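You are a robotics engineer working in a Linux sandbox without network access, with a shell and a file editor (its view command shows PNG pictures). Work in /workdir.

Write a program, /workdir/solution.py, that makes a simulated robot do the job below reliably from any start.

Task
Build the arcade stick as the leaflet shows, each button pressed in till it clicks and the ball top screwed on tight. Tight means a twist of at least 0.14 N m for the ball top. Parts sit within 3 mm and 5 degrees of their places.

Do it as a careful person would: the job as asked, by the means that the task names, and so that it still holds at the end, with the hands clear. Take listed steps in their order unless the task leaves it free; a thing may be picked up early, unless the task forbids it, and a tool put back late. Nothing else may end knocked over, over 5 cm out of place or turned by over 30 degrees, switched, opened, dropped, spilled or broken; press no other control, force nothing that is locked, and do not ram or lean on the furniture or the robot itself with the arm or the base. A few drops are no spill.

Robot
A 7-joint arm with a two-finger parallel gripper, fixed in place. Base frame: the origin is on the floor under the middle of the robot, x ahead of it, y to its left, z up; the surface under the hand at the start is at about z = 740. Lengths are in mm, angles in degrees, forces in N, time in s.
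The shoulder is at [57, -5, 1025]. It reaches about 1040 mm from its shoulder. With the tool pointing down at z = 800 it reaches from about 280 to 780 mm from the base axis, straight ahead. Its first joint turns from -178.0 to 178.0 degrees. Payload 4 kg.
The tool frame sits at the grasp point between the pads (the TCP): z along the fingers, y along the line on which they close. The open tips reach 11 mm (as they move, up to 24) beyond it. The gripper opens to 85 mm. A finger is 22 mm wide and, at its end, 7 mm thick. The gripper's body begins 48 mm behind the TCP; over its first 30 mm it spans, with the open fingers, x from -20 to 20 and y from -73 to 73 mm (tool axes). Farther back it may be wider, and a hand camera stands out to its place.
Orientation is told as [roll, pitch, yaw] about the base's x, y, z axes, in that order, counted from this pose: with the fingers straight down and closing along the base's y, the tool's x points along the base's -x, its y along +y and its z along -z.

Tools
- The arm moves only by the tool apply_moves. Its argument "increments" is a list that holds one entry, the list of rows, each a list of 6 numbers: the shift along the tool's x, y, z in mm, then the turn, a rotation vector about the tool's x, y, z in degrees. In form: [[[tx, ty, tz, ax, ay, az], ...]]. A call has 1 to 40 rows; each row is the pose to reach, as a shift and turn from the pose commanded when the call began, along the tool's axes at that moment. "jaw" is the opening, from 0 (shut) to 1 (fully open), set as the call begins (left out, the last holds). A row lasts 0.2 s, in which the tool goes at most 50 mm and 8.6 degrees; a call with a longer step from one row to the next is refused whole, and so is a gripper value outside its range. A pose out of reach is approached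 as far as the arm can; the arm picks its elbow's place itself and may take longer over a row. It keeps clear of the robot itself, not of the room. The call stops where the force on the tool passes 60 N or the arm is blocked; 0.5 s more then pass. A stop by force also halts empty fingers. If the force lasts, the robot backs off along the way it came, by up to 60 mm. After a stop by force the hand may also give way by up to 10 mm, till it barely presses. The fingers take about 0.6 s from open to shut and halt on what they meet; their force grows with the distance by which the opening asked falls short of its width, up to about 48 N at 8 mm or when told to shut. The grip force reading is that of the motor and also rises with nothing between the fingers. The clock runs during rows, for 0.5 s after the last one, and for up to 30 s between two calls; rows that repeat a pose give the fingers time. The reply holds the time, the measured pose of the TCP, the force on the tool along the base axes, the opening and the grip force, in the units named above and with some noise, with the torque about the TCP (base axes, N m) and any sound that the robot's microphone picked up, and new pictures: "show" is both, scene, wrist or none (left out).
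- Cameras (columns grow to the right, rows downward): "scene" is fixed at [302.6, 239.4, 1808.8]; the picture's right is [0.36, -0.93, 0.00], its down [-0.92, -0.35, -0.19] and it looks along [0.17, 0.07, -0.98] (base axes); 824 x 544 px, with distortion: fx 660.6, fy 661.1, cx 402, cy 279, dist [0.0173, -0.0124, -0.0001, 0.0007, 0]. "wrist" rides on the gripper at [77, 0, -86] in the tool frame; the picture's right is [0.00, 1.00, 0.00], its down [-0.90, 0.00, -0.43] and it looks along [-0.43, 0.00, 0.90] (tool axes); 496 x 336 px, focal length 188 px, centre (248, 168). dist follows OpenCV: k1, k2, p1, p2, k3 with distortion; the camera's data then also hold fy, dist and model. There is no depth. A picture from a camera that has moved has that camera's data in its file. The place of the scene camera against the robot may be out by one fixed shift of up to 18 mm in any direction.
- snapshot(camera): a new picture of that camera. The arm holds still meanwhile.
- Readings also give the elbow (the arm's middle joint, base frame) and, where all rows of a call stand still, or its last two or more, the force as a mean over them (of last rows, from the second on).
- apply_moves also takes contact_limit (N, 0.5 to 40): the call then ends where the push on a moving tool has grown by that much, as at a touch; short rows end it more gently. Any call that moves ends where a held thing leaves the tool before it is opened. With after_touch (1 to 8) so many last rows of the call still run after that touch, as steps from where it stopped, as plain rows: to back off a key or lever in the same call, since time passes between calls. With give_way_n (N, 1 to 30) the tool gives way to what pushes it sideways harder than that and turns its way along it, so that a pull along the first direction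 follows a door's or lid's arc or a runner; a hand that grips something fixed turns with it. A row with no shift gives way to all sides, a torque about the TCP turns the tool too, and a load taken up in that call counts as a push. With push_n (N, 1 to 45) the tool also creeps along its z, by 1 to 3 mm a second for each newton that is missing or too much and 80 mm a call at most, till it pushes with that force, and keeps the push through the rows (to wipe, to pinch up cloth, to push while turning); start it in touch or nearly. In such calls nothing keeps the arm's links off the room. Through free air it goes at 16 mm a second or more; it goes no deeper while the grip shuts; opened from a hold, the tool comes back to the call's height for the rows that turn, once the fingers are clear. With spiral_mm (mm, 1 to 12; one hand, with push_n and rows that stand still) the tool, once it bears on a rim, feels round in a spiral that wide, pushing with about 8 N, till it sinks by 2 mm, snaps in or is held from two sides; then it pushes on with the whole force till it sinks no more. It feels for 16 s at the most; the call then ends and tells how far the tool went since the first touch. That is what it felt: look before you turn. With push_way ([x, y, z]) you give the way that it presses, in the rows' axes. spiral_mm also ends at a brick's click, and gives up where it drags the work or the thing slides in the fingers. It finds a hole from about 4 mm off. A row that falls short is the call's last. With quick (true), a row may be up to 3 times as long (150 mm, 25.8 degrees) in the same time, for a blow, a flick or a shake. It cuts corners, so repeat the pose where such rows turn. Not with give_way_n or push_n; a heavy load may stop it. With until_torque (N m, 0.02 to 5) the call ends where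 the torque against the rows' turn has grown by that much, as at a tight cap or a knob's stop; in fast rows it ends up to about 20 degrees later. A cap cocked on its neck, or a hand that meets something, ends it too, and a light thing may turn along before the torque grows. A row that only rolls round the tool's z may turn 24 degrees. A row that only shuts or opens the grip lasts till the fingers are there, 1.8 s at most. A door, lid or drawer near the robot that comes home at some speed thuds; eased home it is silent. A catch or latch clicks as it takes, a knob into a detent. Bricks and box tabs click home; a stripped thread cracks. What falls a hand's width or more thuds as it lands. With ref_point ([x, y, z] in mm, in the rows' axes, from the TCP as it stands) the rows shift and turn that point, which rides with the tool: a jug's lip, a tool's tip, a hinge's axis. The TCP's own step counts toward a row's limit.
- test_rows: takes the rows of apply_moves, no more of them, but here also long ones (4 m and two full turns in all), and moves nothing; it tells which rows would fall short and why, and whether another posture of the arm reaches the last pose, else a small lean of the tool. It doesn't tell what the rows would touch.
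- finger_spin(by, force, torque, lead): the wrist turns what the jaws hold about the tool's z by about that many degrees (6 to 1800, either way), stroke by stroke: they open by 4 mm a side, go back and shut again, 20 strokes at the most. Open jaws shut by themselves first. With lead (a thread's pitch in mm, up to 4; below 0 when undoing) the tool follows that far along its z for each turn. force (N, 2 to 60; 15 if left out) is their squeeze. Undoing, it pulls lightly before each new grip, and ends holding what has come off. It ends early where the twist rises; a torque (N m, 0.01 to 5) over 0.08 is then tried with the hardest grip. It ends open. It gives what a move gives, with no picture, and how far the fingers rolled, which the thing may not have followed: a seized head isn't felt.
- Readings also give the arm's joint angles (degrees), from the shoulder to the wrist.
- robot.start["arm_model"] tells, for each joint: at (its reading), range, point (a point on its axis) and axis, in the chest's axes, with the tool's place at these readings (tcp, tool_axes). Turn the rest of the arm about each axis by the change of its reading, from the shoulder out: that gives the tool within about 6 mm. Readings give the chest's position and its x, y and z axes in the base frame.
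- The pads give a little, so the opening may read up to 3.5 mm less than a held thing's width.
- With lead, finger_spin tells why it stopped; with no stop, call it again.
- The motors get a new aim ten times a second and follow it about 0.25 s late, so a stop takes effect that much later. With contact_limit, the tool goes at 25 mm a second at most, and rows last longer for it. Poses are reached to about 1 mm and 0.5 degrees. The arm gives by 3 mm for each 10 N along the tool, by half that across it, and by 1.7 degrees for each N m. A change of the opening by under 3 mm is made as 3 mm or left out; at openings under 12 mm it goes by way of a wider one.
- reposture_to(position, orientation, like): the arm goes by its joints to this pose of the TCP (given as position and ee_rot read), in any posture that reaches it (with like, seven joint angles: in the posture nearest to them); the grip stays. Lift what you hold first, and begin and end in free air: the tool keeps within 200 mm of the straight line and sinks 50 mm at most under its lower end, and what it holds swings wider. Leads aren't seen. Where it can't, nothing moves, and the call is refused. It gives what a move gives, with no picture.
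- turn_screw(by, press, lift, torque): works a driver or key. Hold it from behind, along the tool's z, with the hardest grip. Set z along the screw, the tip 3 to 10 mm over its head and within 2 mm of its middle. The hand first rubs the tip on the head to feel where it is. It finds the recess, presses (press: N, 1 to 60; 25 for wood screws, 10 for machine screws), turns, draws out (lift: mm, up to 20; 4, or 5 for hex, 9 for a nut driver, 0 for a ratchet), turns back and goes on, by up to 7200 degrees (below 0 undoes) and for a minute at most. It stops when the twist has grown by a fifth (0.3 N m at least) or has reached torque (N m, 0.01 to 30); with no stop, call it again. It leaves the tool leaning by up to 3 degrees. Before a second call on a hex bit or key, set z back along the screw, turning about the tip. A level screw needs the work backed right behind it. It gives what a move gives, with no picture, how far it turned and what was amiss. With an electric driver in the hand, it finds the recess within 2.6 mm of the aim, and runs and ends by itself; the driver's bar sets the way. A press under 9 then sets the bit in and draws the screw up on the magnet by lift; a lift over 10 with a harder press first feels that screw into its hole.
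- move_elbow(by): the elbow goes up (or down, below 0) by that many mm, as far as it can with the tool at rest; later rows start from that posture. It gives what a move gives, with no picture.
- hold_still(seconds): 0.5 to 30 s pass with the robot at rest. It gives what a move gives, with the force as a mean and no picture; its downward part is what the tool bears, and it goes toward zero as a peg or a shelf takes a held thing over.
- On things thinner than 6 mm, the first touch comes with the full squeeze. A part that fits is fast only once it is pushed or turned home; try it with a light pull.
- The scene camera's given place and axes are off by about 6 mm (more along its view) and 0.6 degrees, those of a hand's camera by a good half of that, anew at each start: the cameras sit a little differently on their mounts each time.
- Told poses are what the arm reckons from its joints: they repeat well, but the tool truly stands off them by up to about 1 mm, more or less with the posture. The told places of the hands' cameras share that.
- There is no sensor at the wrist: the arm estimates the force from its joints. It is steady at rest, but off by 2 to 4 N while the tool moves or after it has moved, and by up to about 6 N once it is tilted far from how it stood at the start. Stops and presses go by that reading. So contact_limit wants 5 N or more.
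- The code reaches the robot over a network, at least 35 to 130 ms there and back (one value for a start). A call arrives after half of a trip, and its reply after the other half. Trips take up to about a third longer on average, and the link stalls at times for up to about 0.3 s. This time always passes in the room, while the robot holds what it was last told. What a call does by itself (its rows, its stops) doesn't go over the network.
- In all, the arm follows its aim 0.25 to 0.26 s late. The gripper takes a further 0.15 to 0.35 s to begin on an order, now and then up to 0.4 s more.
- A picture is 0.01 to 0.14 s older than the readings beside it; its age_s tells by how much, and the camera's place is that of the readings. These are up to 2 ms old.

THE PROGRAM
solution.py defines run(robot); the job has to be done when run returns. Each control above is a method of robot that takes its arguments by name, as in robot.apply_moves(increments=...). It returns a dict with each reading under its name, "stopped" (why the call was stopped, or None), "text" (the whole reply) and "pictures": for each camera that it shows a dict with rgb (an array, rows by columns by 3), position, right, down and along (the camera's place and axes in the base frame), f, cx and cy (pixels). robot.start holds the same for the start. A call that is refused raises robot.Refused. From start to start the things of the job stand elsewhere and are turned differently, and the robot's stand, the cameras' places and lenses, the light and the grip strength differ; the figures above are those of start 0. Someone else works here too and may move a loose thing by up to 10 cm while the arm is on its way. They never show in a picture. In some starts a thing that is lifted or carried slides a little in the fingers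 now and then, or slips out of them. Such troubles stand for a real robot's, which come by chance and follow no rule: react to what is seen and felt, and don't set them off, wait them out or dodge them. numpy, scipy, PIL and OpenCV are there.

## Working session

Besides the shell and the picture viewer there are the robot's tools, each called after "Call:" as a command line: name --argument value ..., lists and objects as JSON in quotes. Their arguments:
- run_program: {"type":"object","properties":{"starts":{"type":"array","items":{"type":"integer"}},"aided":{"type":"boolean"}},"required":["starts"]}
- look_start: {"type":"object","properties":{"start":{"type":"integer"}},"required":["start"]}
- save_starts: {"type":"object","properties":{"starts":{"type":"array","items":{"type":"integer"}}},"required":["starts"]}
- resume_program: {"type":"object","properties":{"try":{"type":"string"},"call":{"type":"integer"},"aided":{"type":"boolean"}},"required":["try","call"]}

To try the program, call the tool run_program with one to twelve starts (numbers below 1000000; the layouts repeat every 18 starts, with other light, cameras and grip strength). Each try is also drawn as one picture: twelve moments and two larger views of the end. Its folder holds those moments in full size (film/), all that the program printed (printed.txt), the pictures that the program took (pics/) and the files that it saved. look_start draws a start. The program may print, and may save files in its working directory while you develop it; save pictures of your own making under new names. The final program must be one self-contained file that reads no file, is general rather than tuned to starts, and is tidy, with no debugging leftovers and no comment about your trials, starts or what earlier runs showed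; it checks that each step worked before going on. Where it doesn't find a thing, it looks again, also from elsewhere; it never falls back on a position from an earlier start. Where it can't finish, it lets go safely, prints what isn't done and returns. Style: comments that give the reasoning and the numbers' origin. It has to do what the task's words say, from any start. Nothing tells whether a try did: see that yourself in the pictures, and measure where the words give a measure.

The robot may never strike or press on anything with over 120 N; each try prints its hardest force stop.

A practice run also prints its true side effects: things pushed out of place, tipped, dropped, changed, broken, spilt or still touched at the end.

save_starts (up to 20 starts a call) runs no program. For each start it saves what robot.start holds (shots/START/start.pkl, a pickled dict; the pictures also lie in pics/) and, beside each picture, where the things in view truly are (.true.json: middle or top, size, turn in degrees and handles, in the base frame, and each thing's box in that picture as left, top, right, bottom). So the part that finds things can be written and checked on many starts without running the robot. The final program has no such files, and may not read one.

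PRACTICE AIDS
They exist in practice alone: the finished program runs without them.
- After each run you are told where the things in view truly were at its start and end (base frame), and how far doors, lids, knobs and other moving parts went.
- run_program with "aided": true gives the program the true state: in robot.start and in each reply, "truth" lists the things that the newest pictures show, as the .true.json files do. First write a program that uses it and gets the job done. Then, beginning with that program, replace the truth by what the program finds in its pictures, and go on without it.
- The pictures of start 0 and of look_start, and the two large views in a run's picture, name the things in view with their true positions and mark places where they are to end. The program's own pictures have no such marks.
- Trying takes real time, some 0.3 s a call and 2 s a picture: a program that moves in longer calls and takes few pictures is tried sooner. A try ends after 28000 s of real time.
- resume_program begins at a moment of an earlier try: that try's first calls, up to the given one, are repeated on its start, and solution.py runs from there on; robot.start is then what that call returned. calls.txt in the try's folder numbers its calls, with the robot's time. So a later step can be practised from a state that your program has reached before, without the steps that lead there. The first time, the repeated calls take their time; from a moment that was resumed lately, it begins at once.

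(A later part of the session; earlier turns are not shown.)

```bash
cd /workdir && sed -n 1,420p src/e_job.py
```

```text
# ---------------------------------------------------------------------------- the job

TWISTS = range(-135, 136, 15)
ATTEMPTS = 8
BALL_TORQUE = 0.2       # 0.14 N m are asked for; the rest allows for the noise of the reading


@dataclass
class Held:
    """A part in the fingers: its gripping place and its axis in the tool frame."""
    kind: str
    at: np.ndarray
    axis: np.ndarray

    def poses(self, target, up=None):
        """Hand poses that bring the part to the target with its axis, or the given way, up."""
        axes = swing(self.axis if up is None else up, UP)
        return [(target - spin(yaw) @ axes @ self.at, spin(yaw) @ axes) for yaw in range(0, 360, 15)]

    def resting(self, spot, up):
        """Hand poses in which the part touches the table at this spot."""
        poses = self.poses(spot + SHAPES[self.kind].rest(swing(up, UP) @ self.axis) * UP, up)
        # One that is left lying goes crosswise, since the wrist leans farthest to the sides.
        return [pose for pose in poses if abs(pose[1] @ self.axis @ spin(azimuth(spot))[:, 0]) < 0.45]


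class Job:
    def __init__(self, robot):
        self.robot = robot
        self.troubles = Mishap, robot.Refused, ValueError       # the last from a fit to a spoilt picture
        self.arm = Arm(robot)
        self.world = None
        self.held = None
        self.mount = np.zeros(6)
        self.tints = {}
        self.misgrips = []      # hand poses at which a grip has failed
        self.cocked = False     # whether the last press found its button stuck above the hole
        self.ball = None        # the ball's place and axis when it was last known
        self.ball_in_doubt = False
        self.undone = ['the buttons', 'the sleeve', 'the washer', 'the ball top']

    # ---- planning and travelling

    def body(self, opening):
        """The points of the hand and of what it holds, in the tool frame."""
        points = hand_points(opening)
        if self.held:
            points = np.r_[points, SHAPES[self.held.kind].points(self.held.axis, 12) + self.held.at]
        return points

    def best(self, poses, points, ignoring=(), room=12):
        """The cost of the easiest of the poses that leaves the points room, and that pose."""
        least, choice = np.inf, None
        for cost, pose in sorted(((strain(pose), pose) for pose in poses), key=lambda pair: pair[0]):
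            if cost < least:
                gap = self.world.clearance(points @ pose[1].T + pose[0], ignoring)
                cost += (max(room - gap, 0) / 4) ** 2 + 25 * max(3 - gap, 0) if gap > -1 else np.inf
                if cost < least:
                    least, choice = cost, pose
        return least, choice

    def travel(self, goal, opening=None, show=None):
        """Goes up, across and down to a pose, no higher than it has to."""
        if self.arm.flipped:
            self.go_home()
        points = self.body(max(self.arm.opening, opening or 0))
        ends = (self.arm.pose, goal)
        needed = min(15, *(self.world.clearance(points @ axes.T + at) - 1 for at, axes in ends))
        for height in self.world.table + np.arange(30, 360, 10):
            up, over = ((np.r_[at[:2], max(at[2], height)], axes) for at, axes in ends)
            across = route(up, over, 35)
            if all(self.world.clearance(points @ axes.T + at) > max(needed, 6)
                   for at, axes in route(up, over, 12)):
                break
        # A repeated row at each corner keeps the arm from cutting it.
        poses = route(self.arm.pose, up, 25) + [up] if up[0][2] > self.arm.at[2] else []
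        poses += across + [over] + (route(over, goal, 25) if over[0][2] > goal[0][2] else [])
        self.arm.follow(poses + [goal], opening, show, in_free_air=True)
        if norm(goal[0] - self.arm.at) > 15 or norm(turn_vector(goal[1].T @ self.arm.axes)) > 6:
            raise Mishap('the arm fell short of a pose')

    def go_home(self):
        """Draws the hand up and back from the leaflet, and sets the joints to their usual posture."""
        home = SHOULDER + spin(azimuth(self.arm.at)) @ (430, 0, -25)
        self.arm.rise(60)
        with suppress(Mishap):      # with a joint at its end it gets only part of the way
            self.arm.go((home, self.arm.axes))
        self.arm.reposture(home)

    def view(self):
        view = View(self.arm.reply['pictures'], 'wrist', self.mount)
        return view.balance(self.tints['wrist']) if self.tints else view

    def vantage(self, target, distance, twists=TWISTS, lean=0):
        """A pose with the target that far beyond the TCP, leaning outward as much as need be."""
        points = hand_points(FULL_OPENING)
        outward = np.cross(spin(azimuth(target))[:, 0], UP)
        concessions = product(range(0, 56, 8), range(0, 161, 20))
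        for extra, farther in sorted(concessions, key=lambda pair: pair[0] + pair[1] / 3):
            turns = [turn(extra * outward) @ tool_axes(target, twist, lean) for twist in twists]
            poses = [(target - (distance + farther) * axes[:, 2], axes) for axes in turns]
            cost, pose = self.best(poses, points, room=22)
            if cost < 4:
                return pose
        return None

    def look_at(self, target, distance, twists=TWISTS, lean=0):
        """A hand picture of a place; None if the arm can't get there."""
        pose = self.vantage(target, distance, twists, lean)
        if pose is None:
            return None
        self.travel(pose, FULL_OPENING, 'wrist')
        return self.view()

    # ---- finding the case and the leaflet

    def scene(self, reply=None):
        """A scene picture, moved so that the case stands where the hand camera has it."""
        view = View((reply or self.robot.snapshot(camera='scene'))['pictures'], 'scene')
        if 'scene' not in self.tints:
            self.tints['scene'] = table_tint([view], self.world.case, BEIGE, 0.13)
        anchor(view.balance(self.tints['scene']), self.world.case, self.world.empty)
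        return view

    def first_sight_of_case(self, pictures):
        angle = azimuth(self.arm.at)
        for offset in (0, 45, -45, 90, -90, None):
            for camera in ('wrist', 'scene'):
                case = find_case(View(pictures, camera), TABLE_GUESS + CASE_HEIGHT)
                if case is not None:
                    return case
            if offset is not None:      # the arm may hide it from one camera and miss it with the other
                self.arm.reposture(SHOULDER + spin(angle + offset) @ (430, 0, 30))
                self.arm.stay(2, show='both')
                pictures = self.arm.reply['pictures']
        raise Mishap('the case is nowhere to be seen')

    def calibrate(self, first):
        """Finds the case and the error of the hand camera's mount, from the first pictures on."""
        self.mount, self.tints = np.zeros(6), {}
        self.world = World(self.first_sight_of_case(first['pictures']))
        self.arm.reposture(SHOULDER + spin(azimuth(self.world.case)) @ (430, 0, -25))
        for _ in range(3):
            views, cases = [], []
            # Twists tell the camera's sideways error from the case's place, leans its height.
            for twist, lean, spot in ((0, 25, (20, 0)), (-70, 0, (10, 0)), (0, -12, (45, 15)),
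                                      (70, 0, (45, 15)), (0, 0, (-10, 0))):
                target = place(self.world.case, (*spot, 0))
                view = self.look_at(target - 30 * tool_axes(target, twist)[:, 0], 85, [twist], lean)
                case = view and find_case(view, self.world.case[2])
                if case is not None:
                    views.append(view)
                    cases.append(case)
                    self.world.case = case
            if len(views) >= 4:
                mount, case, misfit = calibrate(views, cases, self.world.empty)
                if misfit < 0.4:        # a good fit leaves some 0.15 pixels
                    self.mount, self.world = mount, World(case)
                    self.tints['wrist'] = table_tint(views, case, finger_tint(views[-1]) + BEIGE, 0.03)
                    return [view.balance(self.tints['wrist']) for view in views]
        raise Mishap('the hand camera could not be calibrated on the case')

    def find_case_again(self):
        """Finds the case anew when it is not where it was."""
        for distance, twist in ((170, 0), (240, 60), (240, -60)):
            pose = self.vantage(self.world.case[:3], distance, [twist])
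            if pose is not None:
                self.travel(pose, show='wrist')
                case = find_case(self.view(), self.world.case[2])
                if case is None:
                    case = find_case(self.scene(), self.world.case[2])
                if case is not None:
                    self.world.case = case
                    return
        raise Mishap('the case is not to be seen')

    def read_leaflet(self, first):
        """Finds the leaflet, which the hand has to keep clear of, and reads the colours from it."""
        middle = self.world.case[:3]
        for side in (None, None, 0, -25, 25):
            if side is None:
                view = self.scene(None if 'scene' in self.tints else first)
            else:
                view = self.look_at(SHOULDER + spin(side) @ (middle - SHOULDER), 260, [0], 30)
            leaflet, fit = find_leaflet(view, self.world.case) if view else (None, 0)
            if fit < 0.7:
                continue
            self.world.leaflet = leaflet
            view = self.look_at(on_sheet(leaflet, (30, 45)), 170, [-15, 0, 15], 32)
            leaflet, fit = find_leaflet(view, self.world.case, leaflet) if view else (None, 0)
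            if fit > 0.7:
                self.world.leaflet = leaflet
                colours = read_colours(view, leaflet)
                if colours:
                    return colours
        raise Mishap('the leaflet could not be read')

    # ---- finding a part

    def station(self, angle, reach):
        return SHOULDER * (1, 1, 0) + spin(angle) @ (reach, 0, self.world.table)

    def search(self):
        """Looks over the table bit by bit: with the scene camera, then from the hand."""
        self.world.note(self.scene())
        yield
        angles = azimuth(self.world.case) + np.array([-54, -36, -18, 0, 18, 36, 54])
        stations = [self.station(angle, reach) for angle in angles for reach in (400, 580, 760)]
        while stations:
            stations.sort(key=lambda station: apart(station, self.arm.at))
            station = stations.pop(0)
            view = self.world.inside(station) > -20 and self.look_at(station, 170, [-30, 0, 30])
            if view:
                self.world.note(view, self.arm.opening)
                if len(stations) % 7 == 6:      # the arm now hides another part of the table
                    self.world.note(self.scene())
                yield

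    def seen_near(self, view, part, within):
        """The nearest sighting in a hand picture that may be this part, or None."""
        seen = [other for other in self.world.note(view, self.arm.opening)
                if other.look == part.look and apart(other.at, part.at) < within]
        return min(seen, key=lambda other: apart(other.at, part.at), default=None)

    def examine_from_above(self, rough):
        """Measures a white button with the scene camera, the arm clear of both it and the case."""
        middle = azimuth(self.world.case)
        side = 1 if azimuth(rough.at) < middle else -1
        for angle in (45, 65, -70):
            self.look_at(self.station(middle + side * angle, 420), 200, [0])
            view = self.scene()
            if view.anchored:
                part = min((part for part in self.world.sightings(view, None)
                            if part.look == rough.look and apart(part.at, rough.at) < 35),
                           key=lambda part: apart(part.at, rough.at), default=None)
                if part is not None:
                    part.kind, part.at = part.look, place_by_cap(view, part)
                    return part
        return None

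    def examine(self, rough):
        """Looks at a sighting from close by, and slantwise from more sides if it is in doubt."""
        part, twists, views = None, TWISTS, []
        for number in range(4):
            at, lean = (part or rough).at, -20 * (number % 2)
            free = [twist for twist in twists
                    if not self.world.hides(at + tool_axes(at, twist, lean) @ (CAMERA - 70 * UP), at)]
            view = self.look_at(at, 70, free, lean) or not part and self.look_at(at, 70, twists, lean)
            if not view:
                break
            if self.world.dazzled(view, rough):
                part, misfit, views = self.examine_from_above(rough), 0, []
                break
            twist = posture(self.arm.pose)[3]
            twists = [other for other in twists if abs(other - twist) > 40]
            seen = self.seen_near(view, part or rough, 25 if part else 35)
            if seen is None:
                # From one side it may be lost in glare, or merge with what is behind it.
                if part is None and number:
                    break
                continue
            views.append(view)
            seen.outlines = (part.outlines if part else []) + seen.outlines
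            part = seen
            misfit, lead = fit_part(part, self.world.wanted)
            if spoilt_view(part) is not None:
                del part.outlines[spoilt_view(part)]
                misfit, lead = fit_part(part, self.world.wanted)
            part.puzzling = part.look in TINTS and (misfit > 1.3 or lead < 0.1)
            if misfit < 0.55 and lead > 0.2 and (part.axis[2] > 0.9 or len(part.outlines) > 1):
                break
        self.world.forget(rough.at, 0)
        self.world.forget((part or rough).at, 18)
        # A dark sliver of something else can pass for a black part, but from one side only.
        fits = part and misfit < (0.8 if part.kind in BLACK and len(part.outlines) == 1 else 1.3)
        if fits and part.kind == 'white' and len(views) > 1 and not part.propped:
            fit_edges(part, views)
        if fits or part and part.puzzling:
            self.world.parts.append(part)
        return part if fits else None

    def locate(self, kind):
        """A part of this kind, freshly measured."""
        search, tried = self.search(), []
        margin = 15 if kind in BLACK else -15       # gaps along the table's edge are black too
        while True:
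            alike = [part for part in self.world.parts
                     if part.look == LOOKS[kind] and self.world.inside(part.at) > margin]
            hopefuls = [part for part in alike if (part.kind in (kind, None) or part.puzzling)
                        and sum(apart(part.at, spot) < 15 for spot in tried) < 2]
            if hopefuls:
                rough = min(hopefuls, key=lambda part: (part.kind != kind, not part.in_the_open,
                                                        apart(part.at, self.world.case[:3])))
                tried.append(rough.at)
                part = self.examine(rough)
                if part and part.kind == kind:
                    return part
            elif next(search, 'over') == 'over':
                break
        # Nothing else on the table is so coloured, so what puzzles is a part; in the open it won't.
        puzzle = next((part for part in alike if part.puzzling), None)
        if puzzle:
            self.set_aside(puzzle)
        raise Mishap(f'no {kind} part is to be seen')

    def ball_axis(self, ball):
        """Which way the ball's top points: away from its hole, or up if no side shows one."""
        if self.ball is not None and apart(ball.at, self.ball[0]) < 14:
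            # Since it was last known it can only have rolled, by as much as it has moved.
            axis = turn(np.degrees(np.cross(UP, ball.at - self.ball[0]) / 17.5)) @ self.ball[1]
            return UP if angle_between(axis, UP) < 22 else axis
        # A ball that has fallen can rest with its hole slanting down. Only low views show that, and
        # in them the ball's shaded underside has a clarity of 0.3 by itself.
        widest, sides, lean, least = (135, 7, -35, 0.42) if self.ball_in_doubt else (105, 4, 0, 0.3)
        found = []
        for twist in np.linspace(-widest, widest, sides):
            view = self.look_at(ball.at + 30 * tool_axes(ball.at, twist, lean)[:, 0], 45, [twist], lean)
            if view:
                way, clarity = find_thread(view, ball.at)
                if clarity > least:
                    found.append(way * clarity * (way @ unit(view.origin - ball.at)) ** 2)
        return -unit(np.sum(found, 0)) if found else UP

    # ---- gripping and setting down

    def grip_for(self, part, axes):
        """How the part would sit in a hand turned this way, with the tips clear of the ground."""
        offset, width = part.handle(axes)
        ground = UP @ axes
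        room = part.at[2] - part.floor + part.on_peg * (PEG_SEAT - BLOCK_HEIGHT) - 2.5
        if part.on_head and not part.askew(axes):       # there the flange counts as the ground
            ground, room = -part.axis @ axes, -offset - 3.5
        slant, steep = abs(ground[0]), max(-ground[2], 0.1)
        # A low part is taken by the lower corner of a leaning finger.
        aside = 0
        if slant > 0.1:
            aside = np.clip(HALF_FINGER - (room - 3 * steep) / slant, 0, 9 if part.flat else 6)
        bite = np.clip((room - (HALF_FINGER - aside) * slant) / steep, 0.7, part.shape.bite)
        at = np.array([-np.sign(ground[0]) * aside, 0, fingertip(width) - bite])
        return Held(part.kind, at - offset * part.axis @ axes, part.axis @ axes)

    def plan_grip(self, part, turns, then):
        """The hand's axes that are best for gripping the part and for what is then done with it."""
        wide, narrow = (hand_points(max(map(part.span, turns)) + extra) for extra in (14, 6))
        least, choice = np.inf, None
        for axes in sorted(turns, key=lambda axes: axes[2, 2]):
            held = self.grip_for(part, axes)
            pose, later = (part.at - axes @ held.at, axes), then(held, axes)
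            if not later:
                continue
            cost = sum((angle_between(turned[:, 2], -UP) / 35) ** 2 for turned in (axes, later[0][1]))
            cost += 30 * sum(apart(at, pose[0]) < 20 and norm(turn_vector(other.T @ axes)) < 25
                             for at, other in self.misgrips)
            if cost < least and strain((pose[0] + 45 * UP, axes)) < np.inf:
                cost += self.best([pose], wide, [part])[0]
                if cost < least:
                    cost += self.best(later, narrow, [part])[0]
                    if cost < least:
                        least, choice = cost, axes
        return choice

    def look_again(self, part):
        """Corrects the part's place by the picture just taken, in case it has been moved."""
        view = self.view()
        if self.world.dazzled(view, part):
            return
        seen = self.seen_near(view, part, 20)
        if seen is None:
            # Glare or what is behind it may hide its outline. It is gone if the ground shows instead.
            ground = np.maximum(likeness(view, 'table'), likeness(view, 'wood'))
            ring = part.at + 0.3 * part.shape.width * circle(16)
            if (view.sample(ground, ring[None]) > 0).mean() < 0.6:
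                return
            self.world.forget(part.at, 0)
            raise Mishap(f'the {part.kind} part is no longer where it was')
        misfit, at, _ = fit_outlines(seen, part.shape, lambda x: (np.r_[x[:2], part.at[2]], part.axis),
                                     part.at[:2])
        trusted = misfit < 0.7 and (part.kind != 'white' or part.axis[2] > 0.9)
        if apart(at, part.at) > (4 if trusted else 8):
            self.world.forget(part.at, 22)
            self.world.parts.append(seen)
            raise Mishap(f'the {part.kind} part has moved')
        if trusted:
            part.at = at

    def close_on(self, part, axes):
        """Shuts the fingers on a part. Returns whether it is as wide as it should be that way."""
        held, width, span = self.grip_for(part, axes), part.handle(axes)[1], part.span(axes)
        self.travel((part.at - axes @ held.at + 45 * UP, axes), 70, 'wrist')
        self.look_again(part)
        goal = part.at - axes @ held.at
        self.misgrips.append((goal, axes))
        self.arm.go((goal + 35 * UP, axes), 3, opening=span + 14)
        self.arm.feel((goal - 4 * part.flat * UP, axes), 9)
        if self.arm.at[2] > goal[2] + 2.5 + 2 * part.flat:
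            raise Mishap(f'the fingers met something on the way down to the {part.kind} part')
        if part.flat:       # only corners that are pressed on the ground catch it
            self.arm.push(8)
            self.arm.push(8, opening=0)
        self.arm.stay(5, opening=0)
        as_seen = width - 3.5 < self.arm.opening < span + 2.5
        if not (as_seen or part.look in BUTTONS and 17 < self.arm.opening < span + 8):
            self.arm.open(span + 14)
            raise Mishap(f'the fingers missed the {part.kind} part')
        self.misgrips.pop()
        return as_seen

    def grip(self, part, axes):
        if part.from_afar:
            # The scene camera's place may be a few mm out. A pinch crosswise to the grip lines it up.
            across = self.plan_grip(part, [spin(angle) @ axes for angle in (90, -90)],
                                    lambda held, _: held.poses(part.at + 30 * UP))
            if across is not None:
                self.close_on(part, across)
                self.let_go(14)
        as_seen = self.close_on(part, axes)
        self.world.take(part)
        # The fingers centre it between them; along them it stays where it stood.
        offset = (part.at - self.arm.at) @ self.arm.axes * (1, 0, 1)
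        self.held = Held(part.kind, offset, part.axis @ self.arm.axes)
```

```bash
cd /workdir && sed -n 420,802p src/e_job.py
```

```text
        self.held = Held(part.kind, offset, part.axis @ self.arm.axes)
        self.arm.grip = self.arm.opening
        self.arm.rise(20)
        if not as_seen:     # on a clear spot it can be looked at from all sides
            self.put_down(self.world.clear_spots(part), UP @ self.arm.axes)
            raise Mishap(f'the {part.kind} part did not lie as it seemed to')

    def let_go(self, by=10):
        self.held = None
        self.arm.open(self.arm.opening + by)
        self.arm.rise(30)

    def put_down(self, spots, up):
        """Sets the held part down on the first spot that will do, with this way of the tool frame up."""
        held, points = self.held, hand_points(self.arm.opening + 6)
        poses = (self.best(held.resting(spot, up), points)[1] for spot in spots)
        pose = next(filter(None, poses), None)
        if pose is None:
            raise Mishap('there is no way to set the part down')
        self.travel((pose[0] + 25 * UP, pose[1]))
        touch = np.inf
        while self.arm.at[2] < touch - 1.5:     # so light a touch counts only if it is felt twice
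            touch = self.arm.at[2]
            self.arm.feel((pose[0] - 14 * UP, pose[1]), 5)
        at, axis = self.arm.at + self.arm.axes @ held.at, self.arm.axes @ held.axis
        if abs(self.arm.at[2] - pose[0][2]) > 10:
            self.world.no_table_at(at)
            raise Mishap('the table is not where the part was to be set down')
        self.world.expect(held.kind, at)
        if held.kind == 'ball' and self.ball is not None:
            self.ball = at, axis
        self.let_go()

    def set_aside(self, part):
        """Moves a part to a clear spot, and on the way raises its axis as far as that can be done."""
        tilt = angle_between(part.axis, UP)
        anyhow = [tool_axes(part.at, twist, lean) for twist in TWISTS for lean in range(-50, 51, 5)]
        # To raise it the fingers have to close along the hinge of that turn.
        along = [spin(heading(part.axis) + side) @ POINTING_DOWN @ turn((0, lean, 0))
                 for side in (0, 180) for lean in range(-55, 56, 5)] if 12 < tilt < 168 else anyhow
        choices = [(rest, along) for rest in part.shape.tilts if tilt - 100 < rest < tilt - 12]
        # Where it has rolled up against something, any grip that has room has to do.
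        choices += [(None, along)] * (part.kind != 'ball') + [(None, anyhow)]
        for (rest, turns), spot in product(choices, self.world.clear_spots(part)):
            def way_up(held, axes):
                if rest is None:
                    return UP @ axes
                ups = [turn((0, side * rest, 0)) @ held.axis for side in (-1, 1)]
                return min(ups, key=lambda up: up[2])

            axes = self.plan_grip(part, turns, lambda held, axes: held.resting(spot, way_up(held, axes)))
            if axes is not None:
                self.grip(part, axes)
                return self.put_down([spot], way_up(self.held, axes))
        # Shadows and glare can pass for black and white parts, and may be all that is in the way.
        real = [other for other in self.world.parts
                if other.kind or other.look in TINTS or apart(other.at, part.at) > 120]
        if len(real) == len(self.world.parts):
            return self.rake(part)
        self.world.parts = real
        self.set_aside(part)

    def rake(self, part):
        """Draws a part that can't be gripped a little way into the open, with the shut fingertips."""
        rims, points = part.at + part.shape.points(part.axis, 36), hand_points(0)
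        # Given room, the tips are set on behind its top: then it rolls the right way if they slip.
        for behind, way in product((0.5, -0.15), self.world.ways_out(part)):
            touch = rims[np.argmax(rims @ (UP - behind * way))] - 3 * UP
            poses = [tips_on(touch, twist, lean) for twist in TWISTS for lean in range(-50, 51, 5)]
            poses = [(at, axes) for at, axes in poses if strain((at + 30 * UP, axes)) < np.inf
                     and self.best([(at + 40 * way, axes)], points, [part])[1]]
            _, pose = self.best(poses, points, [part])
            if pose is not None:
                self.travel((pose[0] + 30 * UP, pose[1]), 0)
                self.arm.feel(pose)
                self.arm.feel((self.arm.aim + 40 * way, pose[1]), 20)
                self.world.forget(part.at, 0)
                self.world.expect(part.kind, part.at + 25 * way)
                return self.arm.rise(30)
        raise Mishap(f'the {part.kind} part lies where it can not be got at')

    def fetch(self, kind, spot, height):
        """Grips a part so that it can be put in upright at this spot and height on the case."""
        for _ in range(7):
            part = self.locate(kind)
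            if kind == 'ball':
                if apart(part.at, SHOULDER) > 680:      # too far out to be seen from all sides
                    self.ball = None
                    self.set_aside(part)
                    continue
                part.axis = self.ball_axis(part)
                self.ball = part.at, part.axis
            if angle_between(part.axis, UP) > 12 or part.at[2] - part.floor < 10 and kind in BUTTONS:
                self.set_aside(part)
                continue
            # The wrist has to spin the ball about its thread, so that is gripped straight.
            leans = [0] if kind == 'ball' else [-20, 20] if part.flat else range(-20, 21, 5)
            target = place(self.world.case, spot + height * UP)
            turns = [tool_axes(part.at, twist, lean) for twist, lean in product(TWISTS, leans)]
            axes = self.plan_grip(part, turns, lambda held, _: held.poses(target))
            if axes is not None:
                return self.grip(part, axes)
            self.set_aside(part)
        raise Mishap(f'the {kind} part could not be made ready')

    # ---- putting in

    def line_up(self, spot, entry, seat):
        """Carries the held part over a spot on the case, which is measured on the way.

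        Entry and seat are the heights of its gripping place over the panel as it enters and as
        it is let go. Returns the hand's axes.
        """
        points = hand_points(self.arm.opening + 6)
        for _ in range(3):
            _, pose = self.best(self.held.poses(place(self.world.case, spot + seat * UP)), points)
            if pose is None:
                raise Mishap('the place on the case is out of reach')
            # Short of the spot by this much, the part does not hide it from the camera.
            at = pose[0] + (entry - seat + 14) * UP - 25 * unit(pose[1][:, 0] * (1, 1, 0))
            while self.world.clearance(self.body(self.arm.opening) @ pose[1].T + at) < 6:
                at = at + 5 * UP
            self.travel((at, pose[1]), show='wrist')
            view = self.view()
            case = track_case(view, self.world.case, self.world.empty, spot, True)
            if case is not None:
                self.world.case = case
                return pose[1]
            self.find_case_again()
        raise Mishap('the place on the case could not be measured')

    def put_in(self, spot, mouth, depth, enough):
        """Lowers the held part by a depth past the mouth of its place, or by enough at least."""
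        entry = mouth + SHAPES[self.held.kind].rest(UP)
        for _ in range(3):
            axes = self.line_up(spot, entry, entry - depth)
            start = place(self.world.case, spot + entry * UP) - axes @ self.held.at
            self.travel((start + 8 * UP, axes))
            caught = np.inf
            while self.arm.at[2] < caught - 1.5:        # for as long as it gets on
                self.arm.feel((np.r_[self.arm.aim[:2], start[2] - depth], axes), 8)
                if start[2] - self.arm.at[2] >= enough:
                    return
                caught = self.arm.at[2]
                self.arm.push(9, spiral_mm=4)
            self.arm.go((np.r_[self.arm.aim[:2], start[2] + 18], self.arm.axes), 10)
        raise Mishap(f'the {self.held.kind} part does not go in')

    def tip_drop(self):
        """How far the lowest corner of the fingers lies under the held part's gripping place."""
        beyond = fingertip(self.arm.opening) - self.held.at[2]
        corners = np.array([(side - self.held.at[0], 0, beyond) for side in (-HALF_FINGER, HALF_FINGER)])
        return -(corners @ self.held.axis).min()

    def pressing_pose(self, top):
        """The pose in which the shut fingers touch this point, leaning only if it is far out."""
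        for lean, twist in product(range(0, 31, 5), (posture(self.arm.pose)[3], 0)):
            at, axes = tips_on(top, twist, lean)
            room = self.world.clearance(hand_points(0) @ axes.T + at + 10 * UP, self.world.parts)
            if room > 5 and strain((at + 25 * UP, axes)) < np.inf:
                return at, axes
        raise Mishap('the button is out of reach')

    def press(self, hole, kind):
        """Presses a button that sits in its hole till it clicks."""
        top = place(self.world.case, HOLES[hole] + SEATED_TOP * UP)
        self.world.forget(top, 15)
        at, axes = self.pressing_pose(top)
        self.travel((at + 24 * UP, axes))
        self.arm.stay(3, opening=0)
        self.arm.feel((at - 12 * UP, axes))
        # A button that has dropped in stands 2 mm proud. One that is higher has cocked or sits on
        # the rim, where pressing would wedge it; rubbed round, it rights itself.
        for width in (7, 10):
            if self.arm.at[2] > at[2] + 5:
                self.arm.push(9, spiral_mm=width)
        if self.arm.at[2] > at[2] + 5:      # it then counts as a loose part, to be put in anew
            self.cocked = True
            self.world.expect(kind, top, dropped=True)
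            raise Mishap('the button does not go down into its hole')
        if self.arm.at[2] < at[2] - 4:
            raise Mishap('there is no button in the hole')
        for force in (25, 35, 45):
            if not self.arm.clicked:
                self.arm.push(force)
        if not self.arm.clicked:        # the last few newtons, short of the arm's own stop at 60
            self.arm.stay(1)
            self.arm.go((self.arm.at - 4 * UP, self.arm.axes), 1, contact_limit=10)
        self.arm.rise(55)               # the arm gives under the press, by up to half of this
        if not self.arm.clicked:
            raise Mishap('the button did not click')

    def mount_button(self, hole, kind, again):
        sits = False
        if not again:
            self.arm.clicked = False
        elif not self.cocked:       # it may be in its hole already
            view = self.look_at(place(self.world.case, HOLES[hole]), 80)
            sits = view and shows_button(view, self.world.case, hole, kind)
        self.cocked = False
        if not sits:
            self.fetch(kind, HOLES[hole], 13)
            # The tips stop short of the flanges next to it; it drops the rest of the way.
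            depth = max(SHAPES[kind].rest(UP) - self.tip_drop() - 4.5, 4.5)
            self.put_in(HOLES[hole], 0, depth, 3)
            self.let_go(6)
        self.press(hole, kind)
        self.world.filled[hole] = kind

    def look_at_shaft(self):
        """A slanting view of the shaft, with the case measured in it."""
        for _ in range(3):
            foot = place(self.world.case, SHAFT)
            poses = [(foot + 62 * UP + 45 * unit(axes[:, 0] * (1, 1, 0)), axes)
                     for axes in (tool_axes(foot, twist, -12) for twist in TWISTS)]
            _, pose = self.best(poses, hand_points(FULL_OPENING))
            if pose is not None:
                self.travel(pose, FULL_OPENING, 'wrist')
                view = self.view()
                case = track_case(view, self.world.case, [], SHAFT, False)
                if case is not None:
                    self.world.case = case
                    return view
            self.find_case_again()
        raise Mishap('the shaft can not be looked at')

    def on_shaft(self, kind):
        view = self.look_at_shaft()
        if kind == 'sleeve':        # it has a shade of about 0.2, the bare metal one of 0.7
            return shaft_shade(view, self.world.case) < 0.42
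        return washer_share(view, self.world.case) > 0.8       # the sleeve alone covers a third

    def slide_down(self):
        """Pushes down whatever hangs on the sleeve, with a finger on either side of it."""
        foot, opening = place(self.world.case, SHAFT), 20
        poses = Held('washer', fingertip(opening) * UP, -UP).poses(foot + 5 * UP)
        _, pose = self.best(poses, hand_points(opening))
        if pose is not None:
            self.travel((pose[0] + (STUD_TOP + 15) * UP, pose[1]), opening)
            self.arm.feel((pose[0] - 3 * UP, pose[1]))
            self.arm.rise(STUD_TOP + 15)

    def thread_on(self, kind, past):
        """Fetches the sleeve or the washer and lets it go on the shaft, under this height."""
        rest = SHAPES[kind].rest(UP)
        self.world.wanted.add(kind)
        self.fetch(kind, SHAFT, rest + 8)
        depth = STUD_TOP - max(self.tip_drop() + 2.5 - rest, 1.5)
        self.put_in(SHAFT, STUD_TOP, depth, STUD_TOP - past)
        self.let_go()

    def mount_sleeve(self, again):
        if not (again and self.on_shaft('sleeve')):
            self.thread_on('sleeve', 12)
            if not self.on_shaft('sleeve'):
                raise Mishap('the sleeve is not on the shaft')

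    def mount_washer(self, again):
        if again:
            self.slide_down()
            self.mount_sleeve(again)        # a jammed washer can draw the sleeve off
        if not (again and self.on_shaft('washer')):
            self.thread_on('washer', SLEEVE_TOP - 4)
            if not self.on_shaft('washer'):
                raise Mishap('the washer does not lie flat round the shaft')

    def ball_height(self):
        """How high the ball's middle is over the panel; None if it is not on the shaft."""
        view, foot = self.look_at_shaft(), place(self.world.case, SHAFT)
        image, guess = likeness(view, 'red'), foot + (BALL_SEAT + 3) * UP
        for pixels in patches(image > 0, 400):
            if norm(pixels.mean(0) - view.pixel(guess)) < 15:
                ball = Part('red', guess, 0, [(view.origin, trace(view, image, pixels))], 'ball')
                _, at, _ = fit_outlines(ball, ball.shape, lambda x: (foot + x[0] * UP, UP), [BALL_SEAT])
                return at[2] - foot[2]
        return None

    def mount_ball(self, again):
        self.ball, self.ball_in_doubt = None, again
        height = self.ball_height() if again else None
        if height is None:
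            self.fetch('ball', SHAFT, BALL_SEAT + 5)
            self.put_in(SHAFT, STUD_TOP, 6, 1.5)
            # Till its thread has caught it is loose on the stud, and a rolling wrist wanders by a
            # few mm. So it is pressed on through the first stroke, as far as the wrist turns.
            self.arm.push(8)
            self.arm.go((self.arm.aim, tool_axes(self.arm.aim, -140)), push_n=8)
            self.held, self.arm.grip = None, None
        else:
            width = SHAPES['ball'].width
            ball = Held('ball', (fingertip(width) - SHAPES['ball'].bite) * UP, -UP)
            poses = ball.poses(place(self.world.case, SHAFT + height * UP))
            _, pose = self.best(poses, hand_points(width))
            if pose is None:
                raise Mishap('the ball is out of reach')
            self.travel((pose[0] + 35 * UP, pose[1]), width + 14)
            self.arm.feel(pose)
        # The thread has a pitch of 1 mm and takes six turns; a call does about two. The ball is
        # tight once a fresh grip meets the torque at once.
        for _ in range(8):
            reply = self.robot.finger_spin(by=1800, force=20, torque=BALL_TORQUE, lead=1.0)
            self.arm.take(reply)
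            if self.arm.opening < 20:
                raise Mishap('the ball has come off')
            if 'torque' in str(reply['stopped']) and abs(reply['fingers rolled']) < 15:
                break
        else:
            raise Mishap('the ball does not get tight')
        self.arm.rise(45)
        height = self.ball_height()
        if height is None or height > BALL_SEAT + 2.5:
            raise Mishap('the ball is not screwed home')

    # ---- the whole

    def recover(self):
        """After a mishap: gets the hand empty and off everything."""
        lost = self.held if self.arm.grip is None else None
        if lost:
            self.held = None
            at = self.arm.at + self.arm.axes @ lost.at
            at[2] = self.world.floor(at) + 15
            self.world.expect(lost.kind, at, dropped=True)
        self.arm.rise(40)
        if self.held:
            here = Part(LOOKS[self.held.kind], self.arm.at, self.world.table, [])
            self.put_down(self.world.clear_spots(here), self.held.axis)

    def attempt(self, name, step, *arguments):
        for number in range(ATTEMPTS):
            try:
                if number:
                    self.recover()
                return step(*arguments, again=number > 0)
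            except self.troubles as trouble:
                print(f'{name}: {trouble}')
        raise Unfinished(f'{name} failed {ATTEMPTS} times')

    def survey(self, again):
        """Gets to know the case, the leaflet and the table. Returns the big buttons' colours."""
        if again:
            self.go_home()
            self.arm.stay(4, opening=FULL_OPENING, show='both')
        first = self.arm.reply
        views = self.calibrate(first)
        colours = self.read_leaflet(first)
        self.world.note(self.scene(first))
        for view in views:
            self.world.note(view, FULL_OPENING)
        self.world.note(self.scene())
        return colours

    def build(self):
        colours = ['white'] * 3 + self.attempt('the survey', self.survey)
        steps = [(f'button {hole + 1} ({kind})', self.mount_button, hole, kind)
                 for hole, kind in enumerate(colours)]
        steps += [('the sleeve', self.mount_sleeve), ('the washer', self.mount_washer),
                  ('the ball top', self.mount_ball)]
        self.undone = [name for name, *_ in steps]
        kinds = [*colours, 'sleeve', 'washer', 'ball']
        for number, step in enumerate(steps):
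            self.world.seek(kinds[number:])
            self.attempt(*step)
            del self.undone[0]

    def withdraw(self):
        """Sets down what the hand may still hold, and leaves it well above the case."""
        for _ in range(3):
            with suppress(*self.troubles):
                self.recover()
                if self.world is not None:
                    self.look_at(self.world.case[:3], 200, [0])
                return


def run(robot):
    job = Job(robot)
    try:
        job.build()
    except Unfinished as trouble:
        print(f'Stopped: {trouble}.')
    job.withdraw()
    print(f'Not done: {", ".join(job.undone)}.' if job.undone else 'The arcade stick is built.')
```

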